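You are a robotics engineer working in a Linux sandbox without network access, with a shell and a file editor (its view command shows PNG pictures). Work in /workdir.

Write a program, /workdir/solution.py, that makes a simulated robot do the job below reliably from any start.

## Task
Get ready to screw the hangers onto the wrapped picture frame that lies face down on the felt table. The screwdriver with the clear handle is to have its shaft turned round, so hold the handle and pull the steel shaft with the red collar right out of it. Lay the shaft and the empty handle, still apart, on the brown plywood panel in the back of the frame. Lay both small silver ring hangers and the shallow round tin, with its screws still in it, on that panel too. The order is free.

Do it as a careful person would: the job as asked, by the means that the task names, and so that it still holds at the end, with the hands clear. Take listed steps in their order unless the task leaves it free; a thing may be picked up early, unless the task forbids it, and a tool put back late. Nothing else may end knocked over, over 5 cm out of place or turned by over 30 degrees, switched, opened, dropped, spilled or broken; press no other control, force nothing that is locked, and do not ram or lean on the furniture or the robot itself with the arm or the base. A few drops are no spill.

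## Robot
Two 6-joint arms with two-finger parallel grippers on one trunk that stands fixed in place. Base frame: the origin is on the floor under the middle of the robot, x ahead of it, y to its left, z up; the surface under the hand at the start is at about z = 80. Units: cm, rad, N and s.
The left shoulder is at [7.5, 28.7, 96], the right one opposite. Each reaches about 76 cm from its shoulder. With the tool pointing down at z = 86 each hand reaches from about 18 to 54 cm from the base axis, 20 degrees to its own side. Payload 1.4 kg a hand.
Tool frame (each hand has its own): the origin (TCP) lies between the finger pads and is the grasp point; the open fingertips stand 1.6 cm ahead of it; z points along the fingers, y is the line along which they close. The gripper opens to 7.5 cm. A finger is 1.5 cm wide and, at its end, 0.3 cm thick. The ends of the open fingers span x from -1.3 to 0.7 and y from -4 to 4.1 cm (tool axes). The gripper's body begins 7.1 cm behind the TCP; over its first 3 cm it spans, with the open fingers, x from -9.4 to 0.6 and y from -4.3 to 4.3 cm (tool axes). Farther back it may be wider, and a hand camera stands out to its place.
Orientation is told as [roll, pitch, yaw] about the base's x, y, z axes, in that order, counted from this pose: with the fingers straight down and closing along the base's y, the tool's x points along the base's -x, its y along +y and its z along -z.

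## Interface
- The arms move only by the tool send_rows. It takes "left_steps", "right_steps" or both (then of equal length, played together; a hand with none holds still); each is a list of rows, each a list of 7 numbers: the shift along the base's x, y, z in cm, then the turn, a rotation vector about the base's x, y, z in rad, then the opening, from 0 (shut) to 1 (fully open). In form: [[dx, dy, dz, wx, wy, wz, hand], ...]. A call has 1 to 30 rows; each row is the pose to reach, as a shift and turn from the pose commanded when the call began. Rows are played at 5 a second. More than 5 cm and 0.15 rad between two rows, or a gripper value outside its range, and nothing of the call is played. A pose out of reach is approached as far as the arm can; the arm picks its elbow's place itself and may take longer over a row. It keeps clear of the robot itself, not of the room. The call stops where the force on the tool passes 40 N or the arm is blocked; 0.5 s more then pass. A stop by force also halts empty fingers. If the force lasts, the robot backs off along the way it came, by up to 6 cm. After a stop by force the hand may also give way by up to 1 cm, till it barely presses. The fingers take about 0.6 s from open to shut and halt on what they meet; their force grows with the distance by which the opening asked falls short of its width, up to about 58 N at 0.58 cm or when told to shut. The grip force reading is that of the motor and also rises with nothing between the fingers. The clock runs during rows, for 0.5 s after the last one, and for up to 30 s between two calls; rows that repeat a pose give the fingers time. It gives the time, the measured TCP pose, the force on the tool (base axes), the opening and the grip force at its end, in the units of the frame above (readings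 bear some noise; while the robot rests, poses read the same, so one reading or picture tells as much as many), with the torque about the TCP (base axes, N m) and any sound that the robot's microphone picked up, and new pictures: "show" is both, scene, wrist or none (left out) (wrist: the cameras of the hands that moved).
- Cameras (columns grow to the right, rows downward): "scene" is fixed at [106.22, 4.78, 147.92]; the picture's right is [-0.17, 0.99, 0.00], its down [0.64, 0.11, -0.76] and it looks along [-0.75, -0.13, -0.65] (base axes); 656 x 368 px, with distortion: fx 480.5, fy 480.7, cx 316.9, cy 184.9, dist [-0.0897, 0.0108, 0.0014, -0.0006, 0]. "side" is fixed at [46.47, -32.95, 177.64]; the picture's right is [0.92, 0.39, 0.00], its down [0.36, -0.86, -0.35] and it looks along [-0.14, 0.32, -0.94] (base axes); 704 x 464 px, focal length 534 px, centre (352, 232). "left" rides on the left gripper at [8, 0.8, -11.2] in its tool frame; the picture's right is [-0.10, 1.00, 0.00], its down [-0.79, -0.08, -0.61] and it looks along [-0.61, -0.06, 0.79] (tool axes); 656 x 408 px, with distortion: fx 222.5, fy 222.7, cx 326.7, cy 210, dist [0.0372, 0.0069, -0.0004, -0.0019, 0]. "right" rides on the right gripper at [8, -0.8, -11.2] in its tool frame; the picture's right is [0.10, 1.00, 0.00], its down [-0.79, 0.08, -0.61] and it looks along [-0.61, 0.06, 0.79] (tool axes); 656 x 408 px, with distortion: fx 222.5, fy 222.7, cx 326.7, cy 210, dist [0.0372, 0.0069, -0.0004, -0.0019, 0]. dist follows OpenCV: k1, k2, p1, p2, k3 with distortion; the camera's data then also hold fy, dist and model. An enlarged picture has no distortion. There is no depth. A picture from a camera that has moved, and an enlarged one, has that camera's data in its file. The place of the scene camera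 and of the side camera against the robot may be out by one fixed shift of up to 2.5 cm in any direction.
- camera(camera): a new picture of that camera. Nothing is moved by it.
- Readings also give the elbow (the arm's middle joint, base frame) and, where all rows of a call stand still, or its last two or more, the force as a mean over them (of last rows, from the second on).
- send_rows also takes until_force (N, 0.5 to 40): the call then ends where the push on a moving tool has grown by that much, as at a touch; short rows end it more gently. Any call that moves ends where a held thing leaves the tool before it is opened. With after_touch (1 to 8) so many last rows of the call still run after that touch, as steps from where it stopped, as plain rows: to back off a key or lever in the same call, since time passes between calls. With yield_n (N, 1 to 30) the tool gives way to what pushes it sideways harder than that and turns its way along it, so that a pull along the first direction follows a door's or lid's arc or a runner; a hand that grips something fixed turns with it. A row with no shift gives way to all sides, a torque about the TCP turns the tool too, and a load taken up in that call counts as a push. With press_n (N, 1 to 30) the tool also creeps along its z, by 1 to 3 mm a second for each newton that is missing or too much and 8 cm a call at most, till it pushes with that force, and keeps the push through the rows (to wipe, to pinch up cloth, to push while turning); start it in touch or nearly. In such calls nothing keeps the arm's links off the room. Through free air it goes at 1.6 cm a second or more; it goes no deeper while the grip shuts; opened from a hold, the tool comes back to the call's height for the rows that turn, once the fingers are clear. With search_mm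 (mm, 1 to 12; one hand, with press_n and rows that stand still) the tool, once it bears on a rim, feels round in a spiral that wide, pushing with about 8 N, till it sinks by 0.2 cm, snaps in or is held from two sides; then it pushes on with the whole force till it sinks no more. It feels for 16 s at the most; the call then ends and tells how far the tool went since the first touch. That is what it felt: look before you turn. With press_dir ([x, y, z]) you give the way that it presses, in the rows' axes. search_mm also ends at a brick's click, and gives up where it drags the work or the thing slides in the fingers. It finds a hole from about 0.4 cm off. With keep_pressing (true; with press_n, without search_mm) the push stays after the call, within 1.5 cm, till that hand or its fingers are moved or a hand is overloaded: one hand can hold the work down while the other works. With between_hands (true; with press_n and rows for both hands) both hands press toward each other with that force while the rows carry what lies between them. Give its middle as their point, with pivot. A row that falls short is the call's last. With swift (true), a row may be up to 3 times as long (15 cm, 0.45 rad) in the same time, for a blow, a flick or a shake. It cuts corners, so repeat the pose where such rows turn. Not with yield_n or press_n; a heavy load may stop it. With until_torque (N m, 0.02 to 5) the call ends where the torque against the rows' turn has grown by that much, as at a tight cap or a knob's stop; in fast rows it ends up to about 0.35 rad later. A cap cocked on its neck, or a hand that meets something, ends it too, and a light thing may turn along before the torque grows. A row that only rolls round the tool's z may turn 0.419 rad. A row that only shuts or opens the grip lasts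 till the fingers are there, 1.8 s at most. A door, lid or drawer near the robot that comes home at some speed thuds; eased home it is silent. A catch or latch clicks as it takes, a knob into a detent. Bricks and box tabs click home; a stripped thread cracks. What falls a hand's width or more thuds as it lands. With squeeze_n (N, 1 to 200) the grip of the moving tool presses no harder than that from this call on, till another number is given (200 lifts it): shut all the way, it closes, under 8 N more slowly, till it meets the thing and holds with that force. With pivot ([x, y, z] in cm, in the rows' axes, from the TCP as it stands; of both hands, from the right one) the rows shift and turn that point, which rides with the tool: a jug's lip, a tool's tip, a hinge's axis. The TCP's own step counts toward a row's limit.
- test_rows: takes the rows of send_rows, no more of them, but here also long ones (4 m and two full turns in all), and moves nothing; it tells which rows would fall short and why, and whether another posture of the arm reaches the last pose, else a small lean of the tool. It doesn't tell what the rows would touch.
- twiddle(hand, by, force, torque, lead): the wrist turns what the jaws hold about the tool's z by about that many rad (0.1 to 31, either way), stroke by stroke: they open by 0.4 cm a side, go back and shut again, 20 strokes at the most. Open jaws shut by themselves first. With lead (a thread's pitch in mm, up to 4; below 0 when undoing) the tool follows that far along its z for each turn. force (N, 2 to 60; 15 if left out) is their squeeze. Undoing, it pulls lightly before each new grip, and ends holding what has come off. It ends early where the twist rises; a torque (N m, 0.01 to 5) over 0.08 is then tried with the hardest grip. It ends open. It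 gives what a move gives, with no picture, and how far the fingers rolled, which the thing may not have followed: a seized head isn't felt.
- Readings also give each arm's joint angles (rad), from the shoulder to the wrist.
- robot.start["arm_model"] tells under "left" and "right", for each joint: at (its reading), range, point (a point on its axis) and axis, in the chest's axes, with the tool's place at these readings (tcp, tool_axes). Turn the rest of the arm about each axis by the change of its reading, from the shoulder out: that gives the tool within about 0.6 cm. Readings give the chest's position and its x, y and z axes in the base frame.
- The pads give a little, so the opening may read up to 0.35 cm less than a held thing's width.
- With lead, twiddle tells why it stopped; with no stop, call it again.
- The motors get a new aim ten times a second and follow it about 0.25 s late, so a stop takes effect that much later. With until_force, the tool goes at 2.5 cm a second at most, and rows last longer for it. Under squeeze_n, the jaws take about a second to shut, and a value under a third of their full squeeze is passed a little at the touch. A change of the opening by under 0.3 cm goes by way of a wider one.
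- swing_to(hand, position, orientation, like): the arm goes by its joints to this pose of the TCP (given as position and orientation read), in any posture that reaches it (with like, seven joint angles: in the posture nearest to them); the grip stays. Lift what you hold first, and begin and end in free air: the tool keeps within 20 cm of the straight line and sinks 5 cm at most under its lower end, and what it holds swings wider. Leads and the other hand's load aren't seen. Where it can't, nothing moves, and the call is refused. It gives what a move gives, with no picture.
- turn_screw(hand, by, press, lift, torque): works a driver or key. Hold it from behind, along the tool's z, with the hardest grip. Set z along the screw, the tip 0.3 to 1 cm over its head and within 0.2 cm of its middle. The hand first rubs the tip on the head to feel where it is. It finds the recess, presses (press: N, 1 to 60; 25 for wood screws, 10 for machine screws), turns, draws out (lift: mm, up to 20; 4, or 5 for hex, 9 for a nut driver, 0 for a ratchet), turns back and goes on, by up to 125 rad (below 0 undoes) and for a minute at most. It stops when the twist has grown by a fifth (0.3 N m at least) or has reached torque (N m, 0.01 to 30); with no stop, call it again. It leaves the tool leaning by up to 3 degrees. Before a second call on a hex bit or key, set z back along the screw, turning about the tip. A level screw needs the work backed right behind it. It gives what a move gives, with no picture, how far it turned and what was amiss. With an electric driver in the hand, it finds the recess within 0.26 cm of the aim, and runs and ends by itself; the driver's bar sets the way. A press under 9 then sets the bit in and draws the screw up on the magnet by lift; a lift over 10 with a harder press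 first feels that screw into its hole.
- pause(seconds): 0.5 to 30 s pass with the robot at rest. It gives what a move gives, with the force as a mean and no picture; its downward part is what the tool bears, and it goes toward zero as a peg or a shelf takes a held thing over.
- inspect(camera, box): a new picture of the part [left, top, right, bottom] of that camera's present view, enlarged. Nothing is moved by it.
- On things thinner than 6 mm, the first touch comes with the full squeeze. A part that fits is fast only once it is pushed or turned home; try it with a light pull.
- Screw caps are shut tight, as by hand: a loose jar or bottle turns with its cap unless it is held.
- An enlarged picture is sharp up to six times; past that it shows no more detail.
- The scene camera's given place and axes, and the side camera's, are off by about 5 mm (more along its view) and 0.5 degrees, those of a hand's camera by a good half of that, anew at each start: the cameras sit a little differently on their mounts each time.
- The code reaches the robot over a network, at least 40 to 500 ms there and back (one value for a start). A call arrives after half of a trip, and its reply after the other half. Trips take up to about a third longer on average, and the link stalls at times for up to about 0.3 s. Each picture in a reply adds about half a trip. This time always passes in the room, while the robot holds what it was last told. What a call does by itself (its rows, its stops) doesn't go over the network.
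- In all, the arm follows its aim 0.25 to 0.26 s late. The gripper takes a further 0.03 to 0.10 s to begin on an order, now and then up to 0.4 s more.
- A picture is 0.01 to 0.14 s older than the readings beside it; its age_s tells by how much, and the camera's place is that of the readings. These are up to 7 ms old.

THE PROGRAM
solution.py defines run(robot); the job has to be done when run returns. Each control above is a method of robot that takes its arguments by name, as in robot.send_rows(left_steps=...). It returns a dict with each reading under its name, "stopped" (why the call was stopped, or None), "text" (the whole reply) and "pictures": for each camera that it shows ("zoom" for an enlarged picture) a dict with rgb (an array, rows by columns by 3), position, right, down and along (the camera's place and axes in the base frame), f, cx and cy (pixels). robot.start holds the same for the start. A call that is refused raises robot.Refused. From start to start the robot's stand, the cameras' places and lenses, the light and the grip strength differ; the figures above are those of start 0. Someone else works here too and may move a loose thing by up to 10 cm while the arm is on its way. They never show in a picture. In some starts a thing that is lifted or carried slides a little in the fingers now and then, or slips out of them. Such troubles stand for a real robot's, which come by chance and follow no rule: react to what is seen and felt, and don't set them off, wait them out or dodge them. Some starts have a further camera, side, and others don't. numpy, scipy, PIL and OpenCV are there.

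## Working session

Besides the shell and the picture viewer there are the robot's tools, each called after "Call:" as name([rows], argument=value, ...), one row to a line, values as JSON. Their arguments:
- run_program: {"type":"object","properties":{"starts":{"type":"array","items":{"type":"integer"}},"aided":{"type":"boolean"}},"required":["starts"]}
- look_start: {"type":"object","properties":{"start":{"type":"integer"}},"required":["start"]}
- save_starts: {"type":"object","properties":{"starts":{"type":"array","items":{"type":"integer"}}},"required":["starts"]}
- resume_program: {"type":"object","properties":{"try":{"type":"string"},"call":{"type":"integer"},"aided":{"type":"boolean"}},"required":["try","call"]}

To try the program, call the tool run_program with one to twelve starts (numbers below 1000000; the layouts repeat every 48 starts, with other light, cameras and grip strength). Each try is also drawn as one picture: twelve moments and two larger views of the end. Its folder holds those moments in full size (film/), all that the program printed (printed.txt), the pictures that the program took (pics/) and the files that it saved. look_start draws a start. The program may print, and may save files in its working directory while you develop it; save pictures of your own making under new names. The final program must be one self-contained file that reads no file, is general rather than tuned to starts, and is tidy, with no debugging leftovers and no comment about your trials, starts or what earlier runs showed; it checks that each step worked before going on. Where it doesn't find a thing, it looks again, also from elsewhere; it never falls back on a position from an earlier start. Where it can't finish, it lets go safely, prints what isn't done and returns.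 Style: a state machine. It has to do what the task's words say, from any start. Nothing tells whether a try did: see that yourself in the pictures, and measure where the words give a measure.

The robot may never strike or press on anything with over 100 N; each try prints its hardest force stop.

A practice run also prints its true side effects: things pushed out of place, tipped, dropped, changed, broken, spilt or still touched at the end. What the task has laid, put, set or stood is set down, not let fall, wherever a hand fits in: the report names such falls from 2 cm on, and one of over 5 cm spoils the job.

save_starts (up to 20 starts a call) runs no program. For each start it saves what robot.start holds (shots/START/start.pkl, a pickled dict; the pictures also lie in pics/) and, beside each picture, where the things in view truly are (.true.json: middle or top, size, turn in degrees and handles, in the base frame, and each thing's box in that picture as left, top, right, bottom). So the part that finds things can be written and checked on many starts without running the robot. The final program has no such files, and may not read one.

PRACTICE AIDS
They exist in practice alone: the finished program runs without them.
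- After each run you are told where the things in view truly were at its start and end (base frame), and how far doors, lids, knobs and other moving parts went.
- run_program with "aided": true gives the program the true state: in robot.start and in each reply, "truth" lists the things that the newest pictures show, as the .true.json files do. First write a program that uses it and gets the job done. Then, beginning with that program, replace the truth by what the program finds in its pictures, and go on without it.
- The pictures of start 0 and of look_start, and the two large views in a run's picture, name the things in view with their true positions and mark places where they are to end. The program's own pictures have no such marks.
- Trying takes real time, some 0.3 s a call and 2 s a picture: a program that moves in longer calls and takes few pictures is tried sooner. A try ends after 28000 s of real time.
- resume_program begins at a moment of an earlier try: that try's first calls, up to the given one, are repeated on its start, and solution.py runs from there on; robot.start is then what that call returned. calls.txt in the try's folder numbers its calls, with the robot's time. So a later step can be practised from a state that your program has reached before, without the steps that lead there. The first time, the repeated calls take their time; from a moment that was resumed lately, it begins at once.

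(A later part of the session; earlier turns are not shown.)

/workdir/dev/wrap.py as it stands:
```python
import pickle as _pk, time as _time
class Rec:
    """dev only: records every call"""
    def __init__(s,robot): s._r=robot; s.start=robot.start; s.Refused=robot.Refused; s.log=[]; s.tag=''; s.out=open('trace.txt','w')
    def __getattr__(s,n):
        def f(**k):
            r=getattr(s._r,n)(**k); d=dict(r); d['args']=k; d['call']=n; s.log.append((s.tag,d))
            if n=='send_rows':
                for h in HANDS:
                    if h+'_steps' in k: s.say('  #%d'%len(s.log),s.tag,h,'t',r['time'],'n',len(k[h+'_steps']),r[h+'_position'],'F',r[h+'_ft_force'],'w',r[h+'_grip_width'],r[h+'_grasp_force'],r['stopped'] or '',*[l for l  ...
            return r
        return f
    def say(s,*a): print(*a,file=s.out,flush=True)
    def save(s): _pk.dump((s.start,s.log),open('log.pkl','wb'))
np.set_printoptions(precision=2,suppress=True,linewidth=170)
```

```bash
cd /workdir; ls; ls src dev runs; wc -l src/*.py dev/e3.py dev/wrap.py; cat src/a_geom.py
```

```text
dev
pics
runs
shots
solution.py
src
start0
view
dev:
base.py
cal1.pkl
cal2.pkl
cal6.pkl
cal7.pkl
e1.py
e2.py
e3.py
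errs.pkl
fit1.py
fr.py
k1.py
k2.py
kin.py
lt.py
mont.py
off.py
reg1.py
summ.py
t1.py
t2.py
t3.py
t4.py
t5.py
t6.py
tile.py
vis.py
wrap.py

runs:
002_start0
003_start0
004_start1
004_start2
004_start6
004_start7
005_start1

src:
a_geom.py
b_view.py
c_shapes.py
d_arm.py
  107 src/a_geom.py
  260 src/b_view.py
  185 src/c_shapes.py
  106 src/d_arm.py
   56 dev/e3.py
   15 dev/wrap.py
  729 total
import cv2
import numpy as np
from scipy.optimize import least_squares
from scipy.spatial import cKDTree
from scipy.spatial.transform import Rotation

HANDS = ("left", "right")
UP = np.array([0.0, 0.0, 1.0])
DOWN = np.diag([-1.0, 1.0, -1.0])
TABLE = 80.0    # the felt's height in the map; the calibration ties the arms to it
TIP = np.array([0.7, 0.0, 1.6])    # between the fingertips' corners on the camera's side, tool frame
TIP_THICKNESS = 0.4


# ---------------------------------------------------------------- geometry

def turn(vector):
    return Rotation.from_rotvec(vector).as_matrix()


def turn_vector(matrix):
    return Rotation.from_matrix(matrix).as_rotvec()


def unit(v):
    return v / np.linalg.norm(v)


def wrap(degrees):
    return (degrees + 180.0) % 360.0 - 180.0


def heading(yaw):
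    return np.array([np.cos(np.radians(yaw)), np.sin(np.radians(yaw)), 0.0])


def bearing(v):
    return float(np.degrees(np.arctan2(v[1], v[0])))


def attitude(yaw, lean=0.0, roll=0.0):
    """Tool axes: fingers down, leaned ahead, rolled to the left, then yawed (degrees)."""
    return Rotation.from_euler("yxz", [-lean, roll, yaw], degrees=True).as_matrix() @ DOWN


def read_pose(reply, hand):
    axes = Rotation.from_euler("xyz", reply[hand + "_orientation"]).as_matrix() @ DOWN
    return np.array(reply[hand + "_position"], float), axes


def shifted(pose, twist):
    return pose[0] + twist[:3], turn(twist[3:]) @ pose[1]


def twist_between(a, b):
    return np.r_[b[0] - a[0], turn_vector(b[1] @ a[1].T)]


class Kinematics:
    """Closed-form inverse kinematics of one arm, built from the robot's own arm model."""

    def __init__(self, model, chest):
        used = [0, 1, 3, 4, 5, 6]
        points = np.array(model["point"])[used] + chest
        axes = np.array(model["axis"])[used]
        home = (np.array(model["tcp"]) + chest,
                Rotation.from_matrix(np.array(model["tool_axes"]).T).as_matrix())
        wrist = points[5] + axes[5] * ((points[4] - points[5]) @ axes[5])
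        self.base = np.r_[points[0, :2], points[1, 2]]
        self.shoulder = np.linalg.norm(points[1] - self.base)
        self.links = np.linalg.norm(np.diff([*points[1:4], wrist], axis=0), axis=1)
        self.wrist = home[1].T @ (wrist - home[0])
        angles, jacobian, _ = self.solve(home)
        signs = np.sign(np.sum(jacobian[3:].T * axes, axis=1))
        ends = np.array(model["range"])[used] - np.array(model["at"])[used, None]
        self.limits = np.sort(angles[:, None] + signs[:, None] * ends, axis=1)

    def solve(self, pose):
        """Joint angles, Jacobian and the reach to spare (cm) at a tool pose."""
        p, axes = pose
        upper, fore, hand = self.links
        wrist = p + axes @ self.wrist
        azimuth = bearing(wrist - self.base)
        out = heading(azimuth)
        side = np.cross(UP, out)
        link = unit(axes[:, 2] - side * (axes[:, 2] @ side))
        shoulder = self.base + self.shoulder * out
        knuckle = wrist - hand * link
        span = np.linalg.norm(knuckle - shoulder)
        rise = np.arctan2(knuckle[2] - shoulder[2], (knuckle - shoulder) @ out)
        a = rise + np.arccos(np.clip((upper**2 + span**2 - fore**2) / (2 * upper * span), -1, 1))
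        b = rise - np.arccos(np.clip((fore**2 + span**2 - upper**2) / (2 * fore * span), -1, 1))
        c = np.arctan2(link @ out, -link[2]) - np.pi / 2
        elbow = shoulder + upper * (np.cos(a) * out + np.sin(a) * UP)
        pivot = np.cross(link, side)
        angles = np.array([np.radians(azimuth), -a, a - b, b - c,
                           np.arcsin(np.clip(axes[:, 2] @ side, -1, 1)),
                           np.arctan2(axes[:, 1] @ pivot, -axes[:, 0] @ pivot)])
        spins = np.array([UP, side, side, side, pivot, axes[:, 2]])
        places = np.array([self.base, shoulder, elbow, knuckle, wrist, wrist])
        return angles, np.vstack([np.cross(spins, p - places).T, spins.T]), upper + fore - span

    def reaches(self, pose, spare=1.0, margin=0.06):
        angles, _, left_over = self.solve(pose)
        return bool(left_over >= spare and np.all(angles > self.limits[:, 0] + margin)
                    and np.all(angles < self.limits[:, 1] - margin))
```

```bash
cd /workdir; cat src/b_view.py
```

```text
# ---------------------------------------------------------------- pictures

class View:
    """One hand camera picture, with the best known pose of the tool that carried it."""

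    def __init__(self, picture, hand, reading, opening):
        self.rgb = np.ascontiguousarray(picture["rgb"][..., :3])
        self.hand, self.reading = hand, reading
        self.lens = np.array([[picture["f"], 0, picture["cx"] - 0.5],
                              [0, picture.get("fy", picture["f"]), picture["cy"] - 0.5], [0, 0, 1.0]])
        self.dist = np.array(picture.get("dist", np.zeros(5)), float)
        axes = Rotation.from_matrix(np.array([picture[k] for k in ("right", "down", "along")]).T)
        self.mount = (reading[1].T @ (np.array(picture["position"]) - reading[0]),
                      reading[1].T @ axes.as_matrix())
        self.place(reading)
        self.clear = self.beside_gripper(opening)
        self.layers = None

    def place(self, pose):
        self.pose = pose
        self.eye, self.axes = pose[0] + pose[1] @ self.mount[0], pose[1] @ self.mount[1]

    def project(self, points):
        """Pixels of points; points that the lens cannot see land far outside the picture."""
        q = (points - self.eye) @ self.axes
        depth = np.maximum(q[..., 2], 1e-3)
        x, y = q[..., 0] / depth, q[..., 1] / depth
        seen = x * x + y * y < 6.0
        x, y = np.where(seen, x, 2.4), np.where(seen, y, 2.4)
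        r2 = x * x + y * y
        k1, k2, p1, p2, k3 = self.dist
        gain = 1 + r2 * (k1 + r2 * (k2 + r2 * k3))
        u = x * gain + 2 * p1 * x * y + p2 * (r2 + 2 * x * x)
        v = y * gain + 2 * p2 * x * y + p1 * (r2 + 2 * y * y)
        return np.stack([u * self.lens[0, 0] + self.lens[0, 2], v * self.lens[1, 1] + self.lens[1, 2]], -1)

    def rays(self, pixels):
        flat = cv2.undistortPoints(np.asarray(pixels, float).reshape(-1, 1, 2), self.lens, self.dist)
        return np.c_[flat[:, 0], np.ones(len(flat))] @ self.axes.T

    def on_plane(self, pixels, z):
        rays = self.rays(pixels)
        return self.eye + rays * ((z - self.eye[2]) / rays[:, 2])[:, None]

    def beside_gripper(self, opening):
        """Mask of the pixels that the gripper itself leaves free."""
        mask = np.ones(self.rgb.shape[:2], np.uint8)
        parts = [[(x, y, z) for x in (-9.0, 0.9) for y in (-5.0, 5.0) for z in (-6.3, -10.0)]]
        for s in (-1, 1):
            inner = opening / 2 - 0.35
            parts.append([(x, s * (inner + y), 2.0) for x in (-1.2, 0.9) for y in (0, 1.0)]
                         + [(x, s * (inner + y), z) for x in (-5.0, 1.0) for y in (0, 3.8) for z in (-6.6, -8.5)])
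        for part in parts:
            corners = self.project(self.pose[0] + np.array(part) @ self.pose[1].T)
            cv2.fillConvexPoly(mask, cv2.convexHull(corners.astype(np.int32)), 0)
        mask[:3], mask[-2:], mask[:, :2], mask[:, -2:] = 0, 0, 0, 0
        return mask

    def grain(self, points):
        """The length that a pixel covers on a level surface at these points."""
        offset = points - self.eye
        distance = np.linalg.norm(offset, axis=-1)
        return (offset @ self.axes[:, 2]) / self.lens[0, 0] * np.sqrt(distance / np.abs(offset[..., 2]))

    def sample(self, image, points):
        """The image's values at an array of points (rows x columns x 3), and where they count."""
        pixels = self.project(points).astype(np.float32)
        return (cv2.remap(image, pixels, None, cv2.INTER_LINEAR),
                cv2.remap(self.clear, pixels, None, cv2.INTER_NEAREST) > 0)


def level_grid(low, high, step, z):
    x, y = np.meshgrid(np.arange(low[0], high[0], step), np.arange(low[1], high[1], step), indexing="ij")
    return np.stack([x, y, np.full_like(x, z)], -1)


def warmth(rgb):
    """High on wood and orange film, near zero on felt and steel."""
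    logs = np.log(rgb.astype(np.float32) + 12)
    return logs[..., 0] - logs[..., 2]


# ---------------------------------------------------------------- calibration on the felt

def felt_features(view):
    """Specks of the felt: their pixels and descriptors, taken from a top-down warp."""
    step = 0.07
    centre = view.eye + 8 * heading(bearing(view.axes[:, 2]))
    radius = min(30.0, 8 + 1.5 * (view.eye[2] - TABLE))
    grid = level_grid(centre - radius, centre + radius, step, TABLE)
    image, seen = view.sample(view.rgb, grid)
    grey = np.log(cv2.cvtColor(image, cv2.COLOR_RGB2GRAY).astype(np.float32) + 8)
    grey = np.clip((grey - cv2.GaussianBlur(grey, (0, 0), 10)) * 200 + 100, 0, 255).astype(np.uint8)
    usable = seen & (view.grain(grid) < 0.24) & (warmth(cv2.blur(image, (9, 9))) < 0.4)
    mask = cv2.erode(usable.astype(np.uint8), np.ones((11, 11), np.uint8))
    keys, descriptors = cv2.SIFT_create(contrastThreshold=0.015).detectAndCompute(grey, mask)
    if len(keys) < 10:
        return np.zeros((0, 2)), np.zeros((0, 128), np.float32)
    best = np.argsort([-k.response for k in keys])[:2500]
    spots = np.array([keys[i].pt[::-1] for i in best]) - 0.25
    return view.project(grid[0, 0] + np.c_[spots * step, np.zeros(len(spots))]), descriptors[best]


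def match_specks(spots_a, marks_a, spots_b, marks_b, radius):
    """Index pairs of specks that look alike, lie near each other and agree on one plane."""
    none = np.zeros(0, int), np.zeros(0, int)
    if min(len(spots_a), len(spots_b)) < 20:
        return none
    near = cKDTree(spots_a[:, :2]).sparse_distance_matrix(
        cKDTree(spots_b[:, :2]), radius, output_type="ndarray")
    allowed = np.zeros((len(spots_a), len(spots_b)), np.uint8)
    allowed[near["i"], near["j"]] = 1
    pairs = [(m.queryIdx, m.trainIdx) for m in cv2.BFMatcher().match(marks_a, marks_b, allowed)
             if m.distance < 240]
    if len(pairs) < 25:
        return none
    a, b = np.array(pairs).T
    _, fits = cv2.findHomography(spots_a[a, :2], spots_b[b, :2], cv2.USAC_MAGSAC, 0.12, maxIters=10000)
    if fits is None or fits.sum() < 25:
        return none
    return a[fits.ravel() > 0], b[fits.ravel() > 0]


class Calibration:
    """Learns how the true tool poses differ from the readings by watching the felt.

    Per arm the error is linear in joint offsets, joint sag, the camera's seat and the arm's seat.
    """

    PRIOR = np.r_[[0.015] * 3, [0.04] * 3, [0.01] * 6, [0.3] * 3, [0.015] * 3, [0.1] * 3, [0.002] * 3]
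    NOISE = np.r_[[0.07] * 3, [0.002] * 3]

    def __init__(self, kinematics):
        self.kinematics = kinematics
        self.weights = {hand: np.zeros(len(self.PRIOR)) for hand in HANDS}
        self.lift = 0.0
        self.fixes = []
        self.spots, self.marks = np.zeros((0, 3)), np.zeros((0, 128), np.float32)

    def basis(self, hand, pose):
        jacobian = self.kinematics[hand].solve(pose)[1]
        seat = np.eye(6)
        seat[:3, 3:] = np.cross(np.eye(3), pose[0] - self.kinematics[hand].base).T
        return np.hstack([jacobian, jacobian * jacobian[2] / 30, np.kron(np.eye(2), pose[1]), seat]) * self.PRIOR

    def error(self, hand, reading):
        return self.basis(hand, reading) @ self.weights[hand] + np.r_[0, 0, self.lift, 0, 0, 0]

    def refit(self, free_map=False):
        """Least squares over all fixes; returns the shift, turn and scale that the map is off by."""
        n = len(self.PRIOR)
        rows, errors = [], []
        for hand, reading, pose in self.fixes:
            row = np.zeros((6, 2 * n + 5))
            row[:, HANDS.index(hand) * n:][:, :n] = self.basis(hand, reading)
            row[2, 2 * n] = 0.5
            if free_map:
                arm = pose[0] - TABLE * UP
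                row[:, -4:] = np.array([[10, 0, 0, 0, 0, 0], [0, 10, 0, 0, 0, 0],
                                        [*np.cross(UP, arm), *UP], [*arm, 0, 0, 0]]).T
            rows.append(row / self.NOISE[:, None])
            errors.append(twist_between(reading, pose) / self.NOISE)
        rows, errors = np.vstack(rows), np.concatenate(errors)
        trust = np.ones(len(errors))
        for _ in range(4):
            x = np.linalg.solve((rows.T * trust) @ rows + np.eye(2 * n + 5), (rows.T * trust) @ errors)
            trust = 1 / (1 + ((errors - rows @ x) / 3) ** 2)
        self.weights = {hand: x[i * n:(i + 1) * n] for i, hand in enumerate(HANDS)}
        self.lift = 0.5 * x[2 * n]
        return np.r_[10 * x[-4:-2], 0], x[-2], x[-1]

    def build(self, views):
        """Bundle adjustment of the survey; returns the hands whose pictures tied in."""
        found = [felt_features(view) for view in views]
        spots = [v.on_plane(f[0], TABLE) if len(f[0]) else np.zeros((0, 3)) for v, f in zip(views, found)]
        ties = []
        for i in range(len(views)):
            for j in range(i):
                a, b = match_specks(spots[i], found[i][1], spots[j], found[j][1], 7.0)
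                if len(a):
                    some = np.random.default_rng(0).permutation(len(a))[:60]
                    ties.append((i, j, found[i][0][a[some]], found[j][0][b[some]]))
        ties = self.adjust(views, ties)
        tied = sorted({k for tie in ties for k in tie[:2]})
        if not tied:
            return []
        for _ in range(3):
            self.fixes = [(views[k].hand, views[k].reading, views[k].pose) for k in tied]
            shift, spin, scale = self.refit(free_map=True)
            for view in (views[k] for k in tied):
                eye = TABLE * UP + turn(-spin * UP) @ (view.eye - TABLE * UP) / (1 + scale) - shift
                axes = turn(-spin * UP) @ view.pose[1]
                view.place((eye - axes @ view.mount[0], axes))
        self.fixes = [(views[k].hand, views[k].reading, views[k].pose) for k in tied]
        self.refit()
        for k, view in enumerate(views):
            if k not in tied:
                view.place(shifted(view.reading, self.error(view.hand, view.reading)))
        self.spots = np.vstack([views[k].on_plane(found[k][0], TABLE) for k in tied])
        self.marks = np.vstack([found[k][1] for k in tied])
        return [views[k].hand for k in tied]

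    @staticmethod
    def adjust(views, ties):
        """Moves the views till the tied specks coincide; returns the ties that then hold."""
        def misfit(tie, twists):
            i, j, pixels_i, pixels_j = tie
            views[i].place(shifted(views[i].reading, twists[:6]))
            views[j].place(shifted(views[j].reading, twists[6:]))
            return np.r_[views[j].project(views[i].on_plane(pixels_i, TABLE)) - pixels_j,
                         views[i].project(views[j].on_plane(pixels_j, TABLE)) - pixels_i].ravel()

        x = np.zeros(6 * len(views))
        pull = np.tile(np.r_[[1 / 1.5] * 3, [1 / 0.08] * 3], len(views)) ** 2
        for soft in (30, 10, 3, 1, 0.5, 0.5, 0.5):
            normal, gradient, sizes = np.diag(pull), pull * x, []
            for tie in ties:
                at = np.r_[6 * tie[0]:6 * tie[0] + 6, 6 * tie[1]:6 * tie[1] + 6]
                gap = misfit(tie, x[at])
                slope = np.array([misfit(tie, x[at] + d) - gap for d in 1e-5 * np.eye(12)]) / 1e-5
                weighted = slope * (4 / (1 + (gap / soft) ** 2))
                normal[np.ix_(at, at)] += weighted @ slope.T
                gradient[at] += weighted @ gap
                sizes.append(np.median(np.abs(gap)))
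            x -= np.linalg.solve(normal, gradient)
        for k, view in enumerate(views):
            view.place(shifted(view.reading, x[6 * k:6 * k + 6]))
        return [tie for tie, size in zip(ties, sizes) if size < 0.7]

    def locate(self, view, learn=True):
        """Places a new view by the error model and, where it shows felt, by the specks."""
        guess = shifted(view.reading, self.error(view.hand, view.reading))
        view.place(guess)
        if not learn or not len(self.spots):
            return False
        pixels, marks = felt_features(view)
        if not len(pixels):
            return False
        a, b = match_specks(view.on_plane(pixels, TABLE), marks, self.spots, self.marks, 1.5)
        if len(a) < 50:
            return False

        def misfit(twist):
            view.place(shifted(guess, twist))
            return np.r_[(view.project(self.spots[b]) - pixels[a]).ravel(), 0.3 * twist / self.NOISE]

        twist = least_squares(misfit, np.zeros(6), loss="soft_l1", f_scale=0.5, x_scale=self.NOISE).x
        if np.max(np.abs(twist / self.NOISE)) > 15:
            view.place(guess)
            return False
        view.place(shifted(guess, twist))
        self.fixes.append((view.hand, view.reading, view.pose))
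        self.refit()
        return True

    def fingertip(self, hand):
        """Where TIP lies against the camera, going by the camera's fitted seat."""
        return TIP - (self.weights[hand] * self.PRIOR)[12:15]
```

```bash
cd /workdir; cat src/c_shapes.py; cat src/d_arm.py
```

```text
# ---------------------------------------------------------------- shapes and finding them

SHINE, RED, PALE, WOOD = range(4)   # picture layers for steel, the collar, the panel, the frame
PANEL = np.array([17.0, 12.0])      # half sizes of the plywood panel and of the whole frame
FRAME = np.array([24.9, 20.2])
PANEL_RISE, FRAME_RISE = 2.1, 2.6   # their heights over the felt
TIN_RADIUS, TIN_HEIGHT = 4.1, 1.4
HANDLE_RADIUS, COLLAR_RADIUS = 1.17, 0.78
BUTT, MOUTH, BLADE, INNER_BLADE = -9.9, -1.12, 7.15, -7.6    # along the driver, from the collar


def layers(view):
    if view.layers is None:
        r, g, b = cv2.split(np.log(cv2.GaussianBlur(view.rgb.astype(np.float32), (0, 0), 0.6) + 10))
        view.layers = np.dstack([b, r - g, b - g, r])
    return view.layers


def flat_edge(points, outward, weight, contrast, layer=SHINE, reach=9.0):
    """Outline points of a flat part that is brighter than its ground."""
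    points = np.asarray(points, float)
    rest = np.tile([0, 0, weight / len(points), contrast, layer, reach], (len(points), 1))
    return np.c_[points, np.broadcast_to(outward, points.shape), rest]


def arc_edge(centre, radius, start, end, count, weight, contrast, hole=False):
    spokes = np.array([heading(a) for a in start + (np.arange(count) + 0.5) * (end - start) / count])
    return flat_edge(centre + radius * spokes, -spokes if hole else spokes, weight, contrast,
                     reach=radius if hole else 9.0)


def rod_edges(a, b, radius, count, weight, contrast, layer=SHINE):
    """Both flanks of a round rod from a to b."""
    a, b = np.array(a, float), np.array(b, float)
    points = a + (np.arange(count)[:, None] + 0.5) / count * (b - a)
    return np.array([[*p, *unit(b - a), side, radius, weight / count / 2, contrast, layer, 9.0]
                     for p in points for side in (-1, 1)])


class Shape:
    """A thing's outline as 3-D edge samples, to be laid over pictures."""

    def __init__(self, *edges):
        self.table = np.vstack(edges).astype(np.float32)

    def moved(self, axes, shift):
        table = self.table.copy()
        table[:, :3], table[:, 3:6] = table[:, :3] @ axes.T + shift, table[:, 3:6] @ axes.T
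        return Shape(table)

    def score(self, views, places, axes, slack):
        """For each pose, how well the outline meets edges in the views: 1 fully, 0 not at all."""
        side, radius, weight, contrast, layer, reach = self.table[:, 6:].T
        weight = weight / weight.sum()
        turned = axes.transpose(0, 2, 1)
        points = places[:, None] + self.table[:, :3] @ turned
        ways = self.table[:, 3:6] @ turned
        total, seen, sharpest = (np.zeros(len(places)) for _ in range(3))
        for view in views:
            flank = np.cross(ways, points - view.eye)
            flank *= (side / (np.linalg.norm(flank, axis=-1) + 1e-9))[..., None]
            outward = np.where(side[:, None] == 0, ways, flank)
            grain = np.abs(view.grain(places)) + 1e-3
            step = np.minimum(np.maximum(slack, 1.3 * grain[:, None]), reach)
            inside = np.where(side == 0, -step, np.maximum(radius - step, 0))
            a, free_a = view.sample(layers(view), points + outward * inside[..., None])
            b, free_b = view.sample(layers(view), points + outward * (radius + step)[..., None])
            rise = (a - b)[:, np.arange(len(layer)), layer.astype(int)]
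            free = (free_a & free_b) * weight
            trust = 1 / (grain**2 + 0.1**2)
            total += trust * np.sum(free * np.tanh(rise / contrast), axis=1)
            seen += trust * free.sum(axis=1)
            sharpest = np.maximum(sharpest, trust * (free.sum(axis=1) > 0.1))
        return total / np.maximum(seen, 0.7 * sharpest + 1e-9)


def hanger_shape():
    hole, along = np.array([-0.45, 0, 0.1]), np.linspace(0.05, 0.9, 4)
    edges = [arc_edge(hole, 0.68, 60, 300, 12, 3, 0.2), arc_edge(hole, 0.2, 0, 360, 6, 1, 0.2, hole=True)]
    for s in (-1, 1):
        edges.append(flat_edge([(x, 0.56 * s, 0.1) for x in along], [0, s, 0], 1, 0.2))
        edges.append(rod_edges((1.2, 0.6 * s, 0.4), (1.55, 0.68 * s, 0.9), 0.11, 2, 0.5, 0.3))
        edges.append(rod_edges((1.55, 0.68 * s, 0.9), (1.93, 0, 1.33), 0.11, 2, 0.6, 0.3))
    return Shape(*edges)


def driver_shapes():
    def rod(a, b, *rest):
        return rod_edges((a, 0, 0), (b, 0, 0), *rest)

    ends = flat_edge([(x, y, 0) for x in (-1.12, 1.12) for y in (-0.3, 0.3)],
                     [(x, 0, 0) for x in (-1, 1) for _ in range(2)], 1, 0.3, RED)
    collar = [rod(-1.0, 1.0, COLLAR_RADIUS, 4, 2, 0.3, RED), ends, rod(1.6, 6.2, 0.29, 8, 2, 0.25)]
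    grip = [rod(-9.2, -4.3, HANDLE_RADIUS, 12, 2, 0.12), rod(-2.1, -1.3, HANDLE_RADIUS, 2, 0.4, 0.12),
            flat_edge([(BUTT - 0.1, y, 0) for y in (-0.4, 0, 0.4)], [-1, 0, 0], 0.4, 0.12)]
    return Shape(*collar, *grip), Shape(*collar, rod(-6.6, -1.8, 0.29, 8, 2, 0.25)), Shape(*grip), Shape(*collar)


def panel_shape():
    along = np.linspace(-0.9, 0.9, 10)
    edges = []
    for (x, y), z, weight, layer in ((PANEL, 0.2, 2, PALE), (FRAME, 0.3, 1, WOOD)):
        for s in (-1, 1):
            edges.append(flat_edge([(x * t, y * s, z) for t in along], [0, s, 0], weight, 0.3, layer))
            edges.append(flat_edge([(x * s, y * t, z) for t in along], [s, 0, 0], weight, 0.3, layer))
    return Shape(*edges)


def refine(shape, views, pose, freedoms, steps, slack=0.0):
    """Pattern search from a pose along the given twists; returns the best pose and its score."""
    count = len(freedoms)
    taps = np.linspace(-2, 2, 5) if count <= 3 else np.linspace(-1, 1, 3)
    moves = np.stack(np.meshgrid(*[taps] * count), -1).reshape(-1, count)
    moves = moves[np.argsort(np.abs(moves).sum(axis=1))] @ np.array(freedoms, float)
    for step in steps:
        places, axes = pose[0] + step * moves[:, :3], turn(step * moves[:, 3:]) @ pose[1]
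        scores = shape.score(views, places, axes, max(slack, step))
        best = int(np.argmax(scores))
        pose = places[best], axes[best]
    return pose, float(scores[best])


def search(shape, views, seeds, yaws, size, steps, keep=6, slack=0.0):
    """The best level poses of a shape, grown from seed places and yaws, best first."""
    places = np.repeat(seeds, len(yaws), axis=0)
    axes = np.tile(turn(np.radians(yaws)[:, None] * UP), (len(seeds), 1, 1))
    scores = np.concatenate([shape.score(views, places[i:i + 4000], axes[i:i + 4000], max(slack, steps[0]))
                             for i in range(0, len(places), 4000)])
    freedoms = [[1, 0, 0, 0, 0, 0], [0, 1, 0, 0, 0, 0]] + ([[0, 0, 0, 0, 0, 1 / size]] if size else [])
    found = []
    for _ in range(keep):
        best = int(np.argmax(scores))
        if scores[best] < 0.05:
            break
        found.append(refine(shape, views, (places[best], axes[best]), freedoms, steps, slack))
        alike = axes[:, :, 0] @ axes[best, :, 0] > 0.5
        scores[alike & (np.linalg.norm(places - places[best], axis=1) < 1.5)] = -1
    return sorted(found, key=lambda entry: -entry[1])


def blobs(views, grid, layer, count):
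    """Places on a grid, and close around them, where small patches stand out in a layer."""
    total, trust = np.zeros(grid.shape[:2]), np.full(grid.shape[:2], 1e-9)
    step = grid[1, 0, 0] - grid[0, 0, 0]
    disc = cv2.getStructuringElement(cv2.MORPH_ELLIPSE, (int(1.2 / step) * 2 + 1,) * 2)
    for view in views:
        image, seen = view.sample(layers(view), grid)
        image = np.where(seen, cv2.blur(image[..., layer], (2, 2)), np.float32(9))
        weight = seen / (view.grain(grid) ** 2 + 0.1**2) ** 2
        total += weight * np.minimum(cv2.morphologyEx(image, cv2.MORPH_TOPHAT, disc), 0.7)
        trust += weight
    mean = cv2.GaussianBlur((total / trust).astype(np.float32), (0, 0), 0.45 / step)
    tops = (mean >= cv2.dilate(mean, disc)) & (mean > 0.05)
    around = level_grid((-0.5, -0.5), (0.51, 0.51), 0.25, 0.0).reshape(-1, 3)
    return (grid[tops][np.argsort(-mean[tops])[:count], None] + around).reshape(-1, 3)


HANGER = hanger_shape()
DRIVER, SHAFT, HANDLE, COLLAR = driver_shapes()
TIN = Shape(arc_edge(TIN_HEIGHT * UP, TIN_RADIUS + 0.03, 0, 360, 36, 1, 0.25))
PLYWOOD = panel_shape()


def find_fingertips(view, opening):
    """The point TIP as the camera really sees it, from the fingers against wood; or None."""
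    smooth = cv2.GaussianBlur(view.rgb, (0, 0), 1.0)
    woody = warmth(smooth) + np.log(smooth[..., 0] + 12.0)
    reach = int(0.07 * view.lens[0, 0])
    corners = []
    for s in (-1, 1):
        guess = view.project(view.pose[0] + view.pose[1] @ (TIP + [0, s * (opening + TIP_THICKNESS) / 2, 0]))
        left, top = np.maximum(guess.astype(int) - reach, 0)
        patch = woody[top:top + int(2.5 * reach), left:left + 2 * reach]
        finger, wood = np.percentile(patch, [4, 55])
        _, labels, stats, _ = cv2.connectedComponentsWithStats((patch < (finger + wood) / 2).astype(np.uint8))
        if wood - finger < 0.35:
            return None
        rows, columns = np.nonzero(labels == 1 + np.argmax(stats[1:, cv2.CC_STAT_AREA]))
        end = rows <= rows.min() + 0.005 * view.lens[0, 0]
        corners.append((left + columns[end].mean(), top + rows.min()))
    a, b = view.rays(corners) @ view.pose[1]
    near, far = np.linalg.lstsq(np.c_[-a, b], np.array([0, opening + TIP_THICKNESS, 0]), rcond=None)[0]
    return view.mount[0] + (near * a + far * b) / 2


# ---------------------------------------------------------------- the arms

FULL_OPENING = 7.5
FRICTION = np.array([3, 9, 7, 6, 7, 6]) * 1e-3    # rad by which each joint trails its command


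def blend(a, b, share):
    return shifted(a, share * twist_between(a, b))


class Arm:
    """One arm. Its poses are those of the point TIP, in the frame of the felt's map."""

    def __init__(self, robot, hand, kinematics, calibration):
        self.robot, self.hand, self.kinematics, self.calibration = robot, hand, kinematics, calibration
        self.tip = TIP
        self.bias = np.zeros(6)
        self.lag = np.zeros(6)
        self.opening = FULL_OPENING
        self.note(robot.start)

    def note(self, reply):
        self.reading, self.width = read_pose(reply, self.hand), reply[self.hand + "_grip_width"]

    def pose(self):
        p, axes = shifted(self.reading, self.calibration.error(self.hand, self.reading) + self.bias)
        return p + axes @ self.tip, axes

    def reading_for(self, pose):
        tool = reading = pose[0] - pose[1] @ self.tip, pose[1]
        for _ in range(3):
            reading = shifted(tool, -self.calibration.error(self.hand, reading) - self.bias)
        return reading

    def reaches(self, pose, spare=1.0):
        return self.kinematics.reaches(self.reading_for(pose), spare)

    def send(self, rows, **options):
        reply = self.robot.send_rows(**{self.hand + "_steps": rows}, **options)
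        self.note(reply)
        return reply["stopped"] or ("out of reach" if "out of reach" in reply["text"] else None)

    def move(self, *waypoints, speed=3.0, **options):
        """Goes through the poses in straight lines; returns what stopped it, or None.

        Each row leads the wanted pose by the joints' friction, in the way that they turn.
        """
        path, last = [], self.reading
        for goal in map(self.reading_for, waypoints):
            way = twist_between(last, goal)
            count = int(np.ceil(max(np.linalg.norm(way[:3]) / speed,
                                    np.linalg.norm(way[3:]) / min(0.11, 0.06 * speed), 0.1)))
            path += [blend(last, goal, (k + 1) / count) for k in range(count)]
            last = goal
        while path:
            angles, jacobian, _ = self.kinematics.solve(self.reading)
            origin, lag, rows = shifted(self.reading, jacobian @ self.lag), self.lag, []
            for pose in path[:29]:
                before, (angles, jacobian, _) = angles, self.kinematics.solve(pose)
                lag = np.clip(lag + 6 * (angles - before), np.minimum(lag, -FRICTION), np.maximum(lag, FRICTION))
                rows.append([*twist_between(origin, shifted(pose, jacobian @ lag)), self.opening / FULL_OPENING])
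            path = path[29:]
            stop = self.send(np.array(rows + rows[-1:]).tolist(), **options)
            trail = angles + lag - self.kinematics.solve(self.reading)[0]
            self.lag = np.zeros(6) if stop else np.clip(trail, -1.6 * FRICTION, 1.6 * FRICTION)
            if stop:
                return stop
        return None

    def settle(self, pose, within=0.12, tries=3):
        """Closes in on a nearby pose; returns the distance that is left."""
        for _ in range(tries):
            if np.linalg.norm(self.pose()[0] - pose[0]) < within or self.move(pose, speed=1.0):
                break
        return np.linalg.norm(self.pose()[0] - pose[0])

    def grip(self, opening, squeeze=200, steps=1):
        """Sets the fingers' opening (cm), in several steps where it is to be gentle."""
        start, self.opening = max(self.width, opening) if steps == 1 else self.width, opening
        widths = [*np.linspace(start, opening, steps + 1)[1:], opening, opening]
        self.send([[0.0] * 6 + [float(np.clip(w / FULL_OPENING, 0, 1))] for w in widths], squeeze_n=squeeze)
        return self.width

    def view_of(self, picture):
        return View(picture, self.hand, self.reading, self.width)

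    def look(self, learn=True):
        """A new, placed picture from this hand; the felt in it also corrects the hand's pose."""
        view = self.view_of(self.robot.camera(camera=self.hand)["pictures"][self.hand])
        if self.calibration.locate(view, learn):
            model = shifted(self.reading, self.calibration.error(self.hand, self.reading))
            self.bias = twist_between(model, view.pose)
        else:
            self.bias = np.zeros(6)
        return view

    def measure_fingertips(self):
        """With the open fingers over wood: finds where they sit against the camera."""
        view = self.view_of(self.robot.camera(camera=self.hand)["pictures"][self.hand])
        u, v = view.project(view.pose[0] + view.pose[1] @ TIP).astype(int).tolist()
        reply = self.robot.inspect(camera=self.hand, box=[u - 85, v - 45, u + 85, v + 60])
        seen = find_fingertips(self.view_of(reply["pictures"]["zoom"]), self.width)
        if seen is not None and np.linalg.norm(seen - self.tip) < 0.7:
            self.tip = seen
```

```bash
cd /workdir; cat dev/wrap.py dev/e3.py; cat dev/lt.py dev/off.py; ls runs/005_start1
```

```text
import pickle as _pk, time as _time
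class Rec:
    """dev only: records every call"""
    def __init__(s,robot): s._r=robot; s.start=robot.start; s.Refused=robot.Refused; s.log=[]; s.tag=''; s.out=open('trace.txt','w')
    def __getattr__(s,n):
        def f(**k):
            r=getattr(s._r,n)(**k); d=dict(r); d['args']=k; d['call']=n; s.log.append((s.tag,d))
            if n=='send_rows':
                for h in HANDS:
                    if h+'_steps' in k: s.say('  #%d'%len(s.log),s.tag,h,'t',r['time'],'n',len(k[h+'_steps']),r[h+'_position'],'F',r[h+'_ft_force'],'w',r[h+'_grip_width'],r[h+'_grasp_force'],r['stopped'] or '',*[l for l in r['text'].split('\n') if 'reach' in l or 'sound' in l or 'heard' in l])
            return r
        return f
    def say(s,*a): print(*a,file=s.out,flush=True)
    def save(s): _pk.dump((s.start,s.log),open('log.pkl','wb'))
np.set_printoptions(precision=2,suppress=True,linewidth=170)
def run(robot):
    rb=Rec(robot)
    try: go(rb)
    finally: rb.save()
def go(rb):
    st=rb.start
    K={h:Kinematics(st['arm_model'][h],np.array(st['chest position'])) for h in HANDS}; C=Calibration(K)
    L,R=[Arm(rb,h,K[h],C) for h in HANDS]
    P=lambda p,o:(np.array(p,float),attitude(*o))
    V=[a.view_of(st['pictures'][a.hand]) for a in (L,R)]
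    def shot(a,p,o): a.move(P(p,o)); V.append(a.look(False))
    shot(R,(33,-32,97),(-15,5,0))
    for p,o in [((42,4,92),(0,15,-40)),((42,-4,93),(-75,20,15)),((40,2,95),(-50,15,0)),((40,16,98),(0,5,0))]: shot(L,p,o)
    L.move(P((22,30,102),(0,15,0)))
    for p,o in [((44,-28,95),(40,10,0)),((52,-18,93),(90,15,-15)),((46,-14,94),(0,10,0)),((38,-12,94),(-10,15,35)),((36,-12,98),(20,5,0)),((37,2,95),(50,15,0))]: shot(R,p,o)
    rb.say(C.build(V))
    for a in (L,R): a.tip=C.fingertip(a.hand); rb.say(a.tip)
    (pp,pa),s=search(PLYWOOD,V,level_grid((30,-10),(66,40),2,82.1).reshape(-1,3),np.arange(-40,41,8.),15,(1,0.5,0.25,0.12),2,0.35)[0]; rb.say('panel',pp,s)
    RV=[v for v in V if v.hand=='right']
    g=level_grid((25,-45),(75,2),0.15,81.15)
    d,s=search(DRIVER,RV,blobs(RV,g,RED,4),np.arange(0,360,5.),5,(0.3,0.15,0.07),2)[0]; rb.say('driver',d[0],s)
    R.move((pp+[-10,-7,7],attitude(50,25))); R.measure_fingertips(); rb.say('tip',R.tip)
    def grasp(d):
        yaw=bearing(d[1][:,0])
        for roll in range(0,-40,-3):
            p=d[0]+d[1][:,0]*-6.7; p[2]=80.1+1.3*abs(np.sin(np.radians(roll)))
            A=attitude(yaw,28,roll); p=p+np.cross(UP,d[1][:,0])*(81.17-p[2])*np.tan(np.radians(roll))
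            if R.reaches((p,A),1.5): return (p,A),roll
    G,roll=grasp(d); rb.say('roll',roll)
    rb.tag='hover'; R.opening=4.2; R.move((G[0]+[0,0,9],G[1]),(G[0]+[0,0,4],G[1])); v=R.look()
    d,s=search(DRIVER,[v],d[0][None],np.array([bearing(d[1][:,0])]),5,(0.3,0.15,0.07,0.03),1)[0]; rb.say('driver',d[0],s); G,roll=grasp(d)
    rb.say('left',R.settle((G[0]+[0,0,2.8],G[1]),0.15))
    rb.tag='down'; R.move(G,speed=0.7); rb.say('err',R.pose()[0]-G[0]); R.look(); rb.say('err',R.pose()[0]-G[0])
    rb.tag='grip'; R.grip(0); R.look(); H=R.pose(); rb.say('err',H[0]-G[0])
    inhand=(H[1].T@(d[0]-H[0]),H[1].T@d[1])
    rb.tag='lift'; R.move((H[0]+[0,0,4.2],H[1]),speed=1); R.look()
    # V pose
    A=attitude(8,28,45); T=pp+[-11,-5,3.2]
    rb.tag='carry'; R.move((np.r_[T[:2],H[0][2]+4.4],attitude(30,28,15)),(T,A),speed=2); vr=R.look(False)
    H=R.pose(); D=(H[0]+H[1]@inhand[0],H[1]@inhand[1])
    def lgrasp(D):
        ax=D[1][:,0]; y=bearing(ax); A=turn(np.cross(heading(y),ax))@attitude(y,15,-45); down=unit(A[:,2]-ax*(A[:,2]@ax))
        return D[0]+ax*2.6+down*1.3,A,down
    p,A,down=lgrasp(D); rb.tag='Lnear'
    L.move((pp+[-5,3,12],attitude(0,15))); L.measure_fingertips(); rb.say('tip',L.tip)
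    L.opening=3.5; L.move((p-down*9,A)); v1=L.look(False); L.move((p-down*4.5,A)); v2=L.look(False)
    ax=D[1]; F=[np.r_[ax[:,i],0,0,0] for i in range(3)]+[np.r_[0,0,0,ax[:,i]/5] for i in (1,2)]
    for vs in ([v1],[v2],[v1,v2],[vr,v1,v2]):
        E,s=refine(DRIVER,vs,D,F,(0.4,0.4,0.3,0.2,0.2,0.1,0.1,0.05)); rb.say('inhand',s,E[0]-D[0],E[1][:,0],D[1][:,0])
    p,A,down=lgrasp(E); L.settle((p-down*3,A)); rb.tag='Lin'; L.move((p,A),speed=0.8); rb.say(L.settle((p,A))); L.look(False); rb.camera(camera='scene')
    rb.tag='Lgrip'; L.grip(0); L.look(False); H=L.pose(); ax=E[1][:,0]
    rb.tag='pull'
    for k in range(8):
        L.send([[*(ax*0.5),0,0,0,0]]*2); R.note(rb.log[-1][1]); rb.say('     R',R.reading[0],rb.log[-1][1]['right_ft_force'],R.width)
    L.look(False); R.look(False)
    L.send([[*(ax*k),0,0,0,0] for k in range(1,6)]); L.look(False); R.look(False); rb.camera(camera='scene')
import sys,pickle,cv2,numpy as np
# lt.py log n scale idx[:cam]...
st,log=pickle.load(open(sys.argv[1],'rb')); n=int(sys.argv[2]); sc=float(sys.argv[3]); cs=[]
for a in sys.argv[4:]:
    i,_,c=a.partition(':'); P=log[int(i)-1][1]['pictures']; im=P[c or list(P)[-1]]['rgb'][:,:,::-1]
    im=cv2.resize(im,None,fx=sc*656/im.shape[1],fy=sc*656/im.shape[1],interpolation=cv2.INTER_AREA)
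    o=np.zeros((int(433*sc),im.shape[1],3),np.uint8); o[:im.shape[0]]=im[:o.shape[0]]
    cv2.putText(o,a+' '+log[int(i)-1][0],(5,20),0,0.6,(0,255,255),2); cs.append(o)
while len(cs)%n: cs.append(cs[0]*0)
cv2.imwrite('view/a.png',np.vstack([np.hstack(cs[k:k+n]) for k in range(0,len(cs),n)]))
import pickle,sys,glob,time,json
for f in sorted(glob.glob('/workdir/src/*.py')): exec(compile(open(f).read(),f,'exec'))
np.set_printoptions(precision=2,suppress=True,linewidth=170)
def load(path):
    st,log=pickle.load(open(path,'rb'))
    K={h:Kinematics(st['arm_model'][h],np.array(st['chest position'])) for h in HANDS}
    return st,log,K
def mk(r,h,key=None): return View(r['pictures'][key or h],h,read_pose(r,h),r[h+'_grip_width'])
def mosaic(views,low,high,step,z,med=True):
    g=level_grid(low,high,step,z); acc=np.zeros(g.shape); W=np.zeros(g.shape[:2])+1e-12
    for v in views:
        im,ok=v.sample(v.rgb,g); w=ok/np.maximum(v.grain(g),.01)**4; acc+=im*w[...,None]; W+=w
    return (acc/W[...,None]).astype(np.uint8)
def show(im,name='a'): cv2.imwrite('/workdir/view/%s.png'%name,im[:,:,::-1] if im.ndim==3 else im)
calls.txt
film
film.png
log.pkl
pics
printed.txt
solution.py
trace.txt
```

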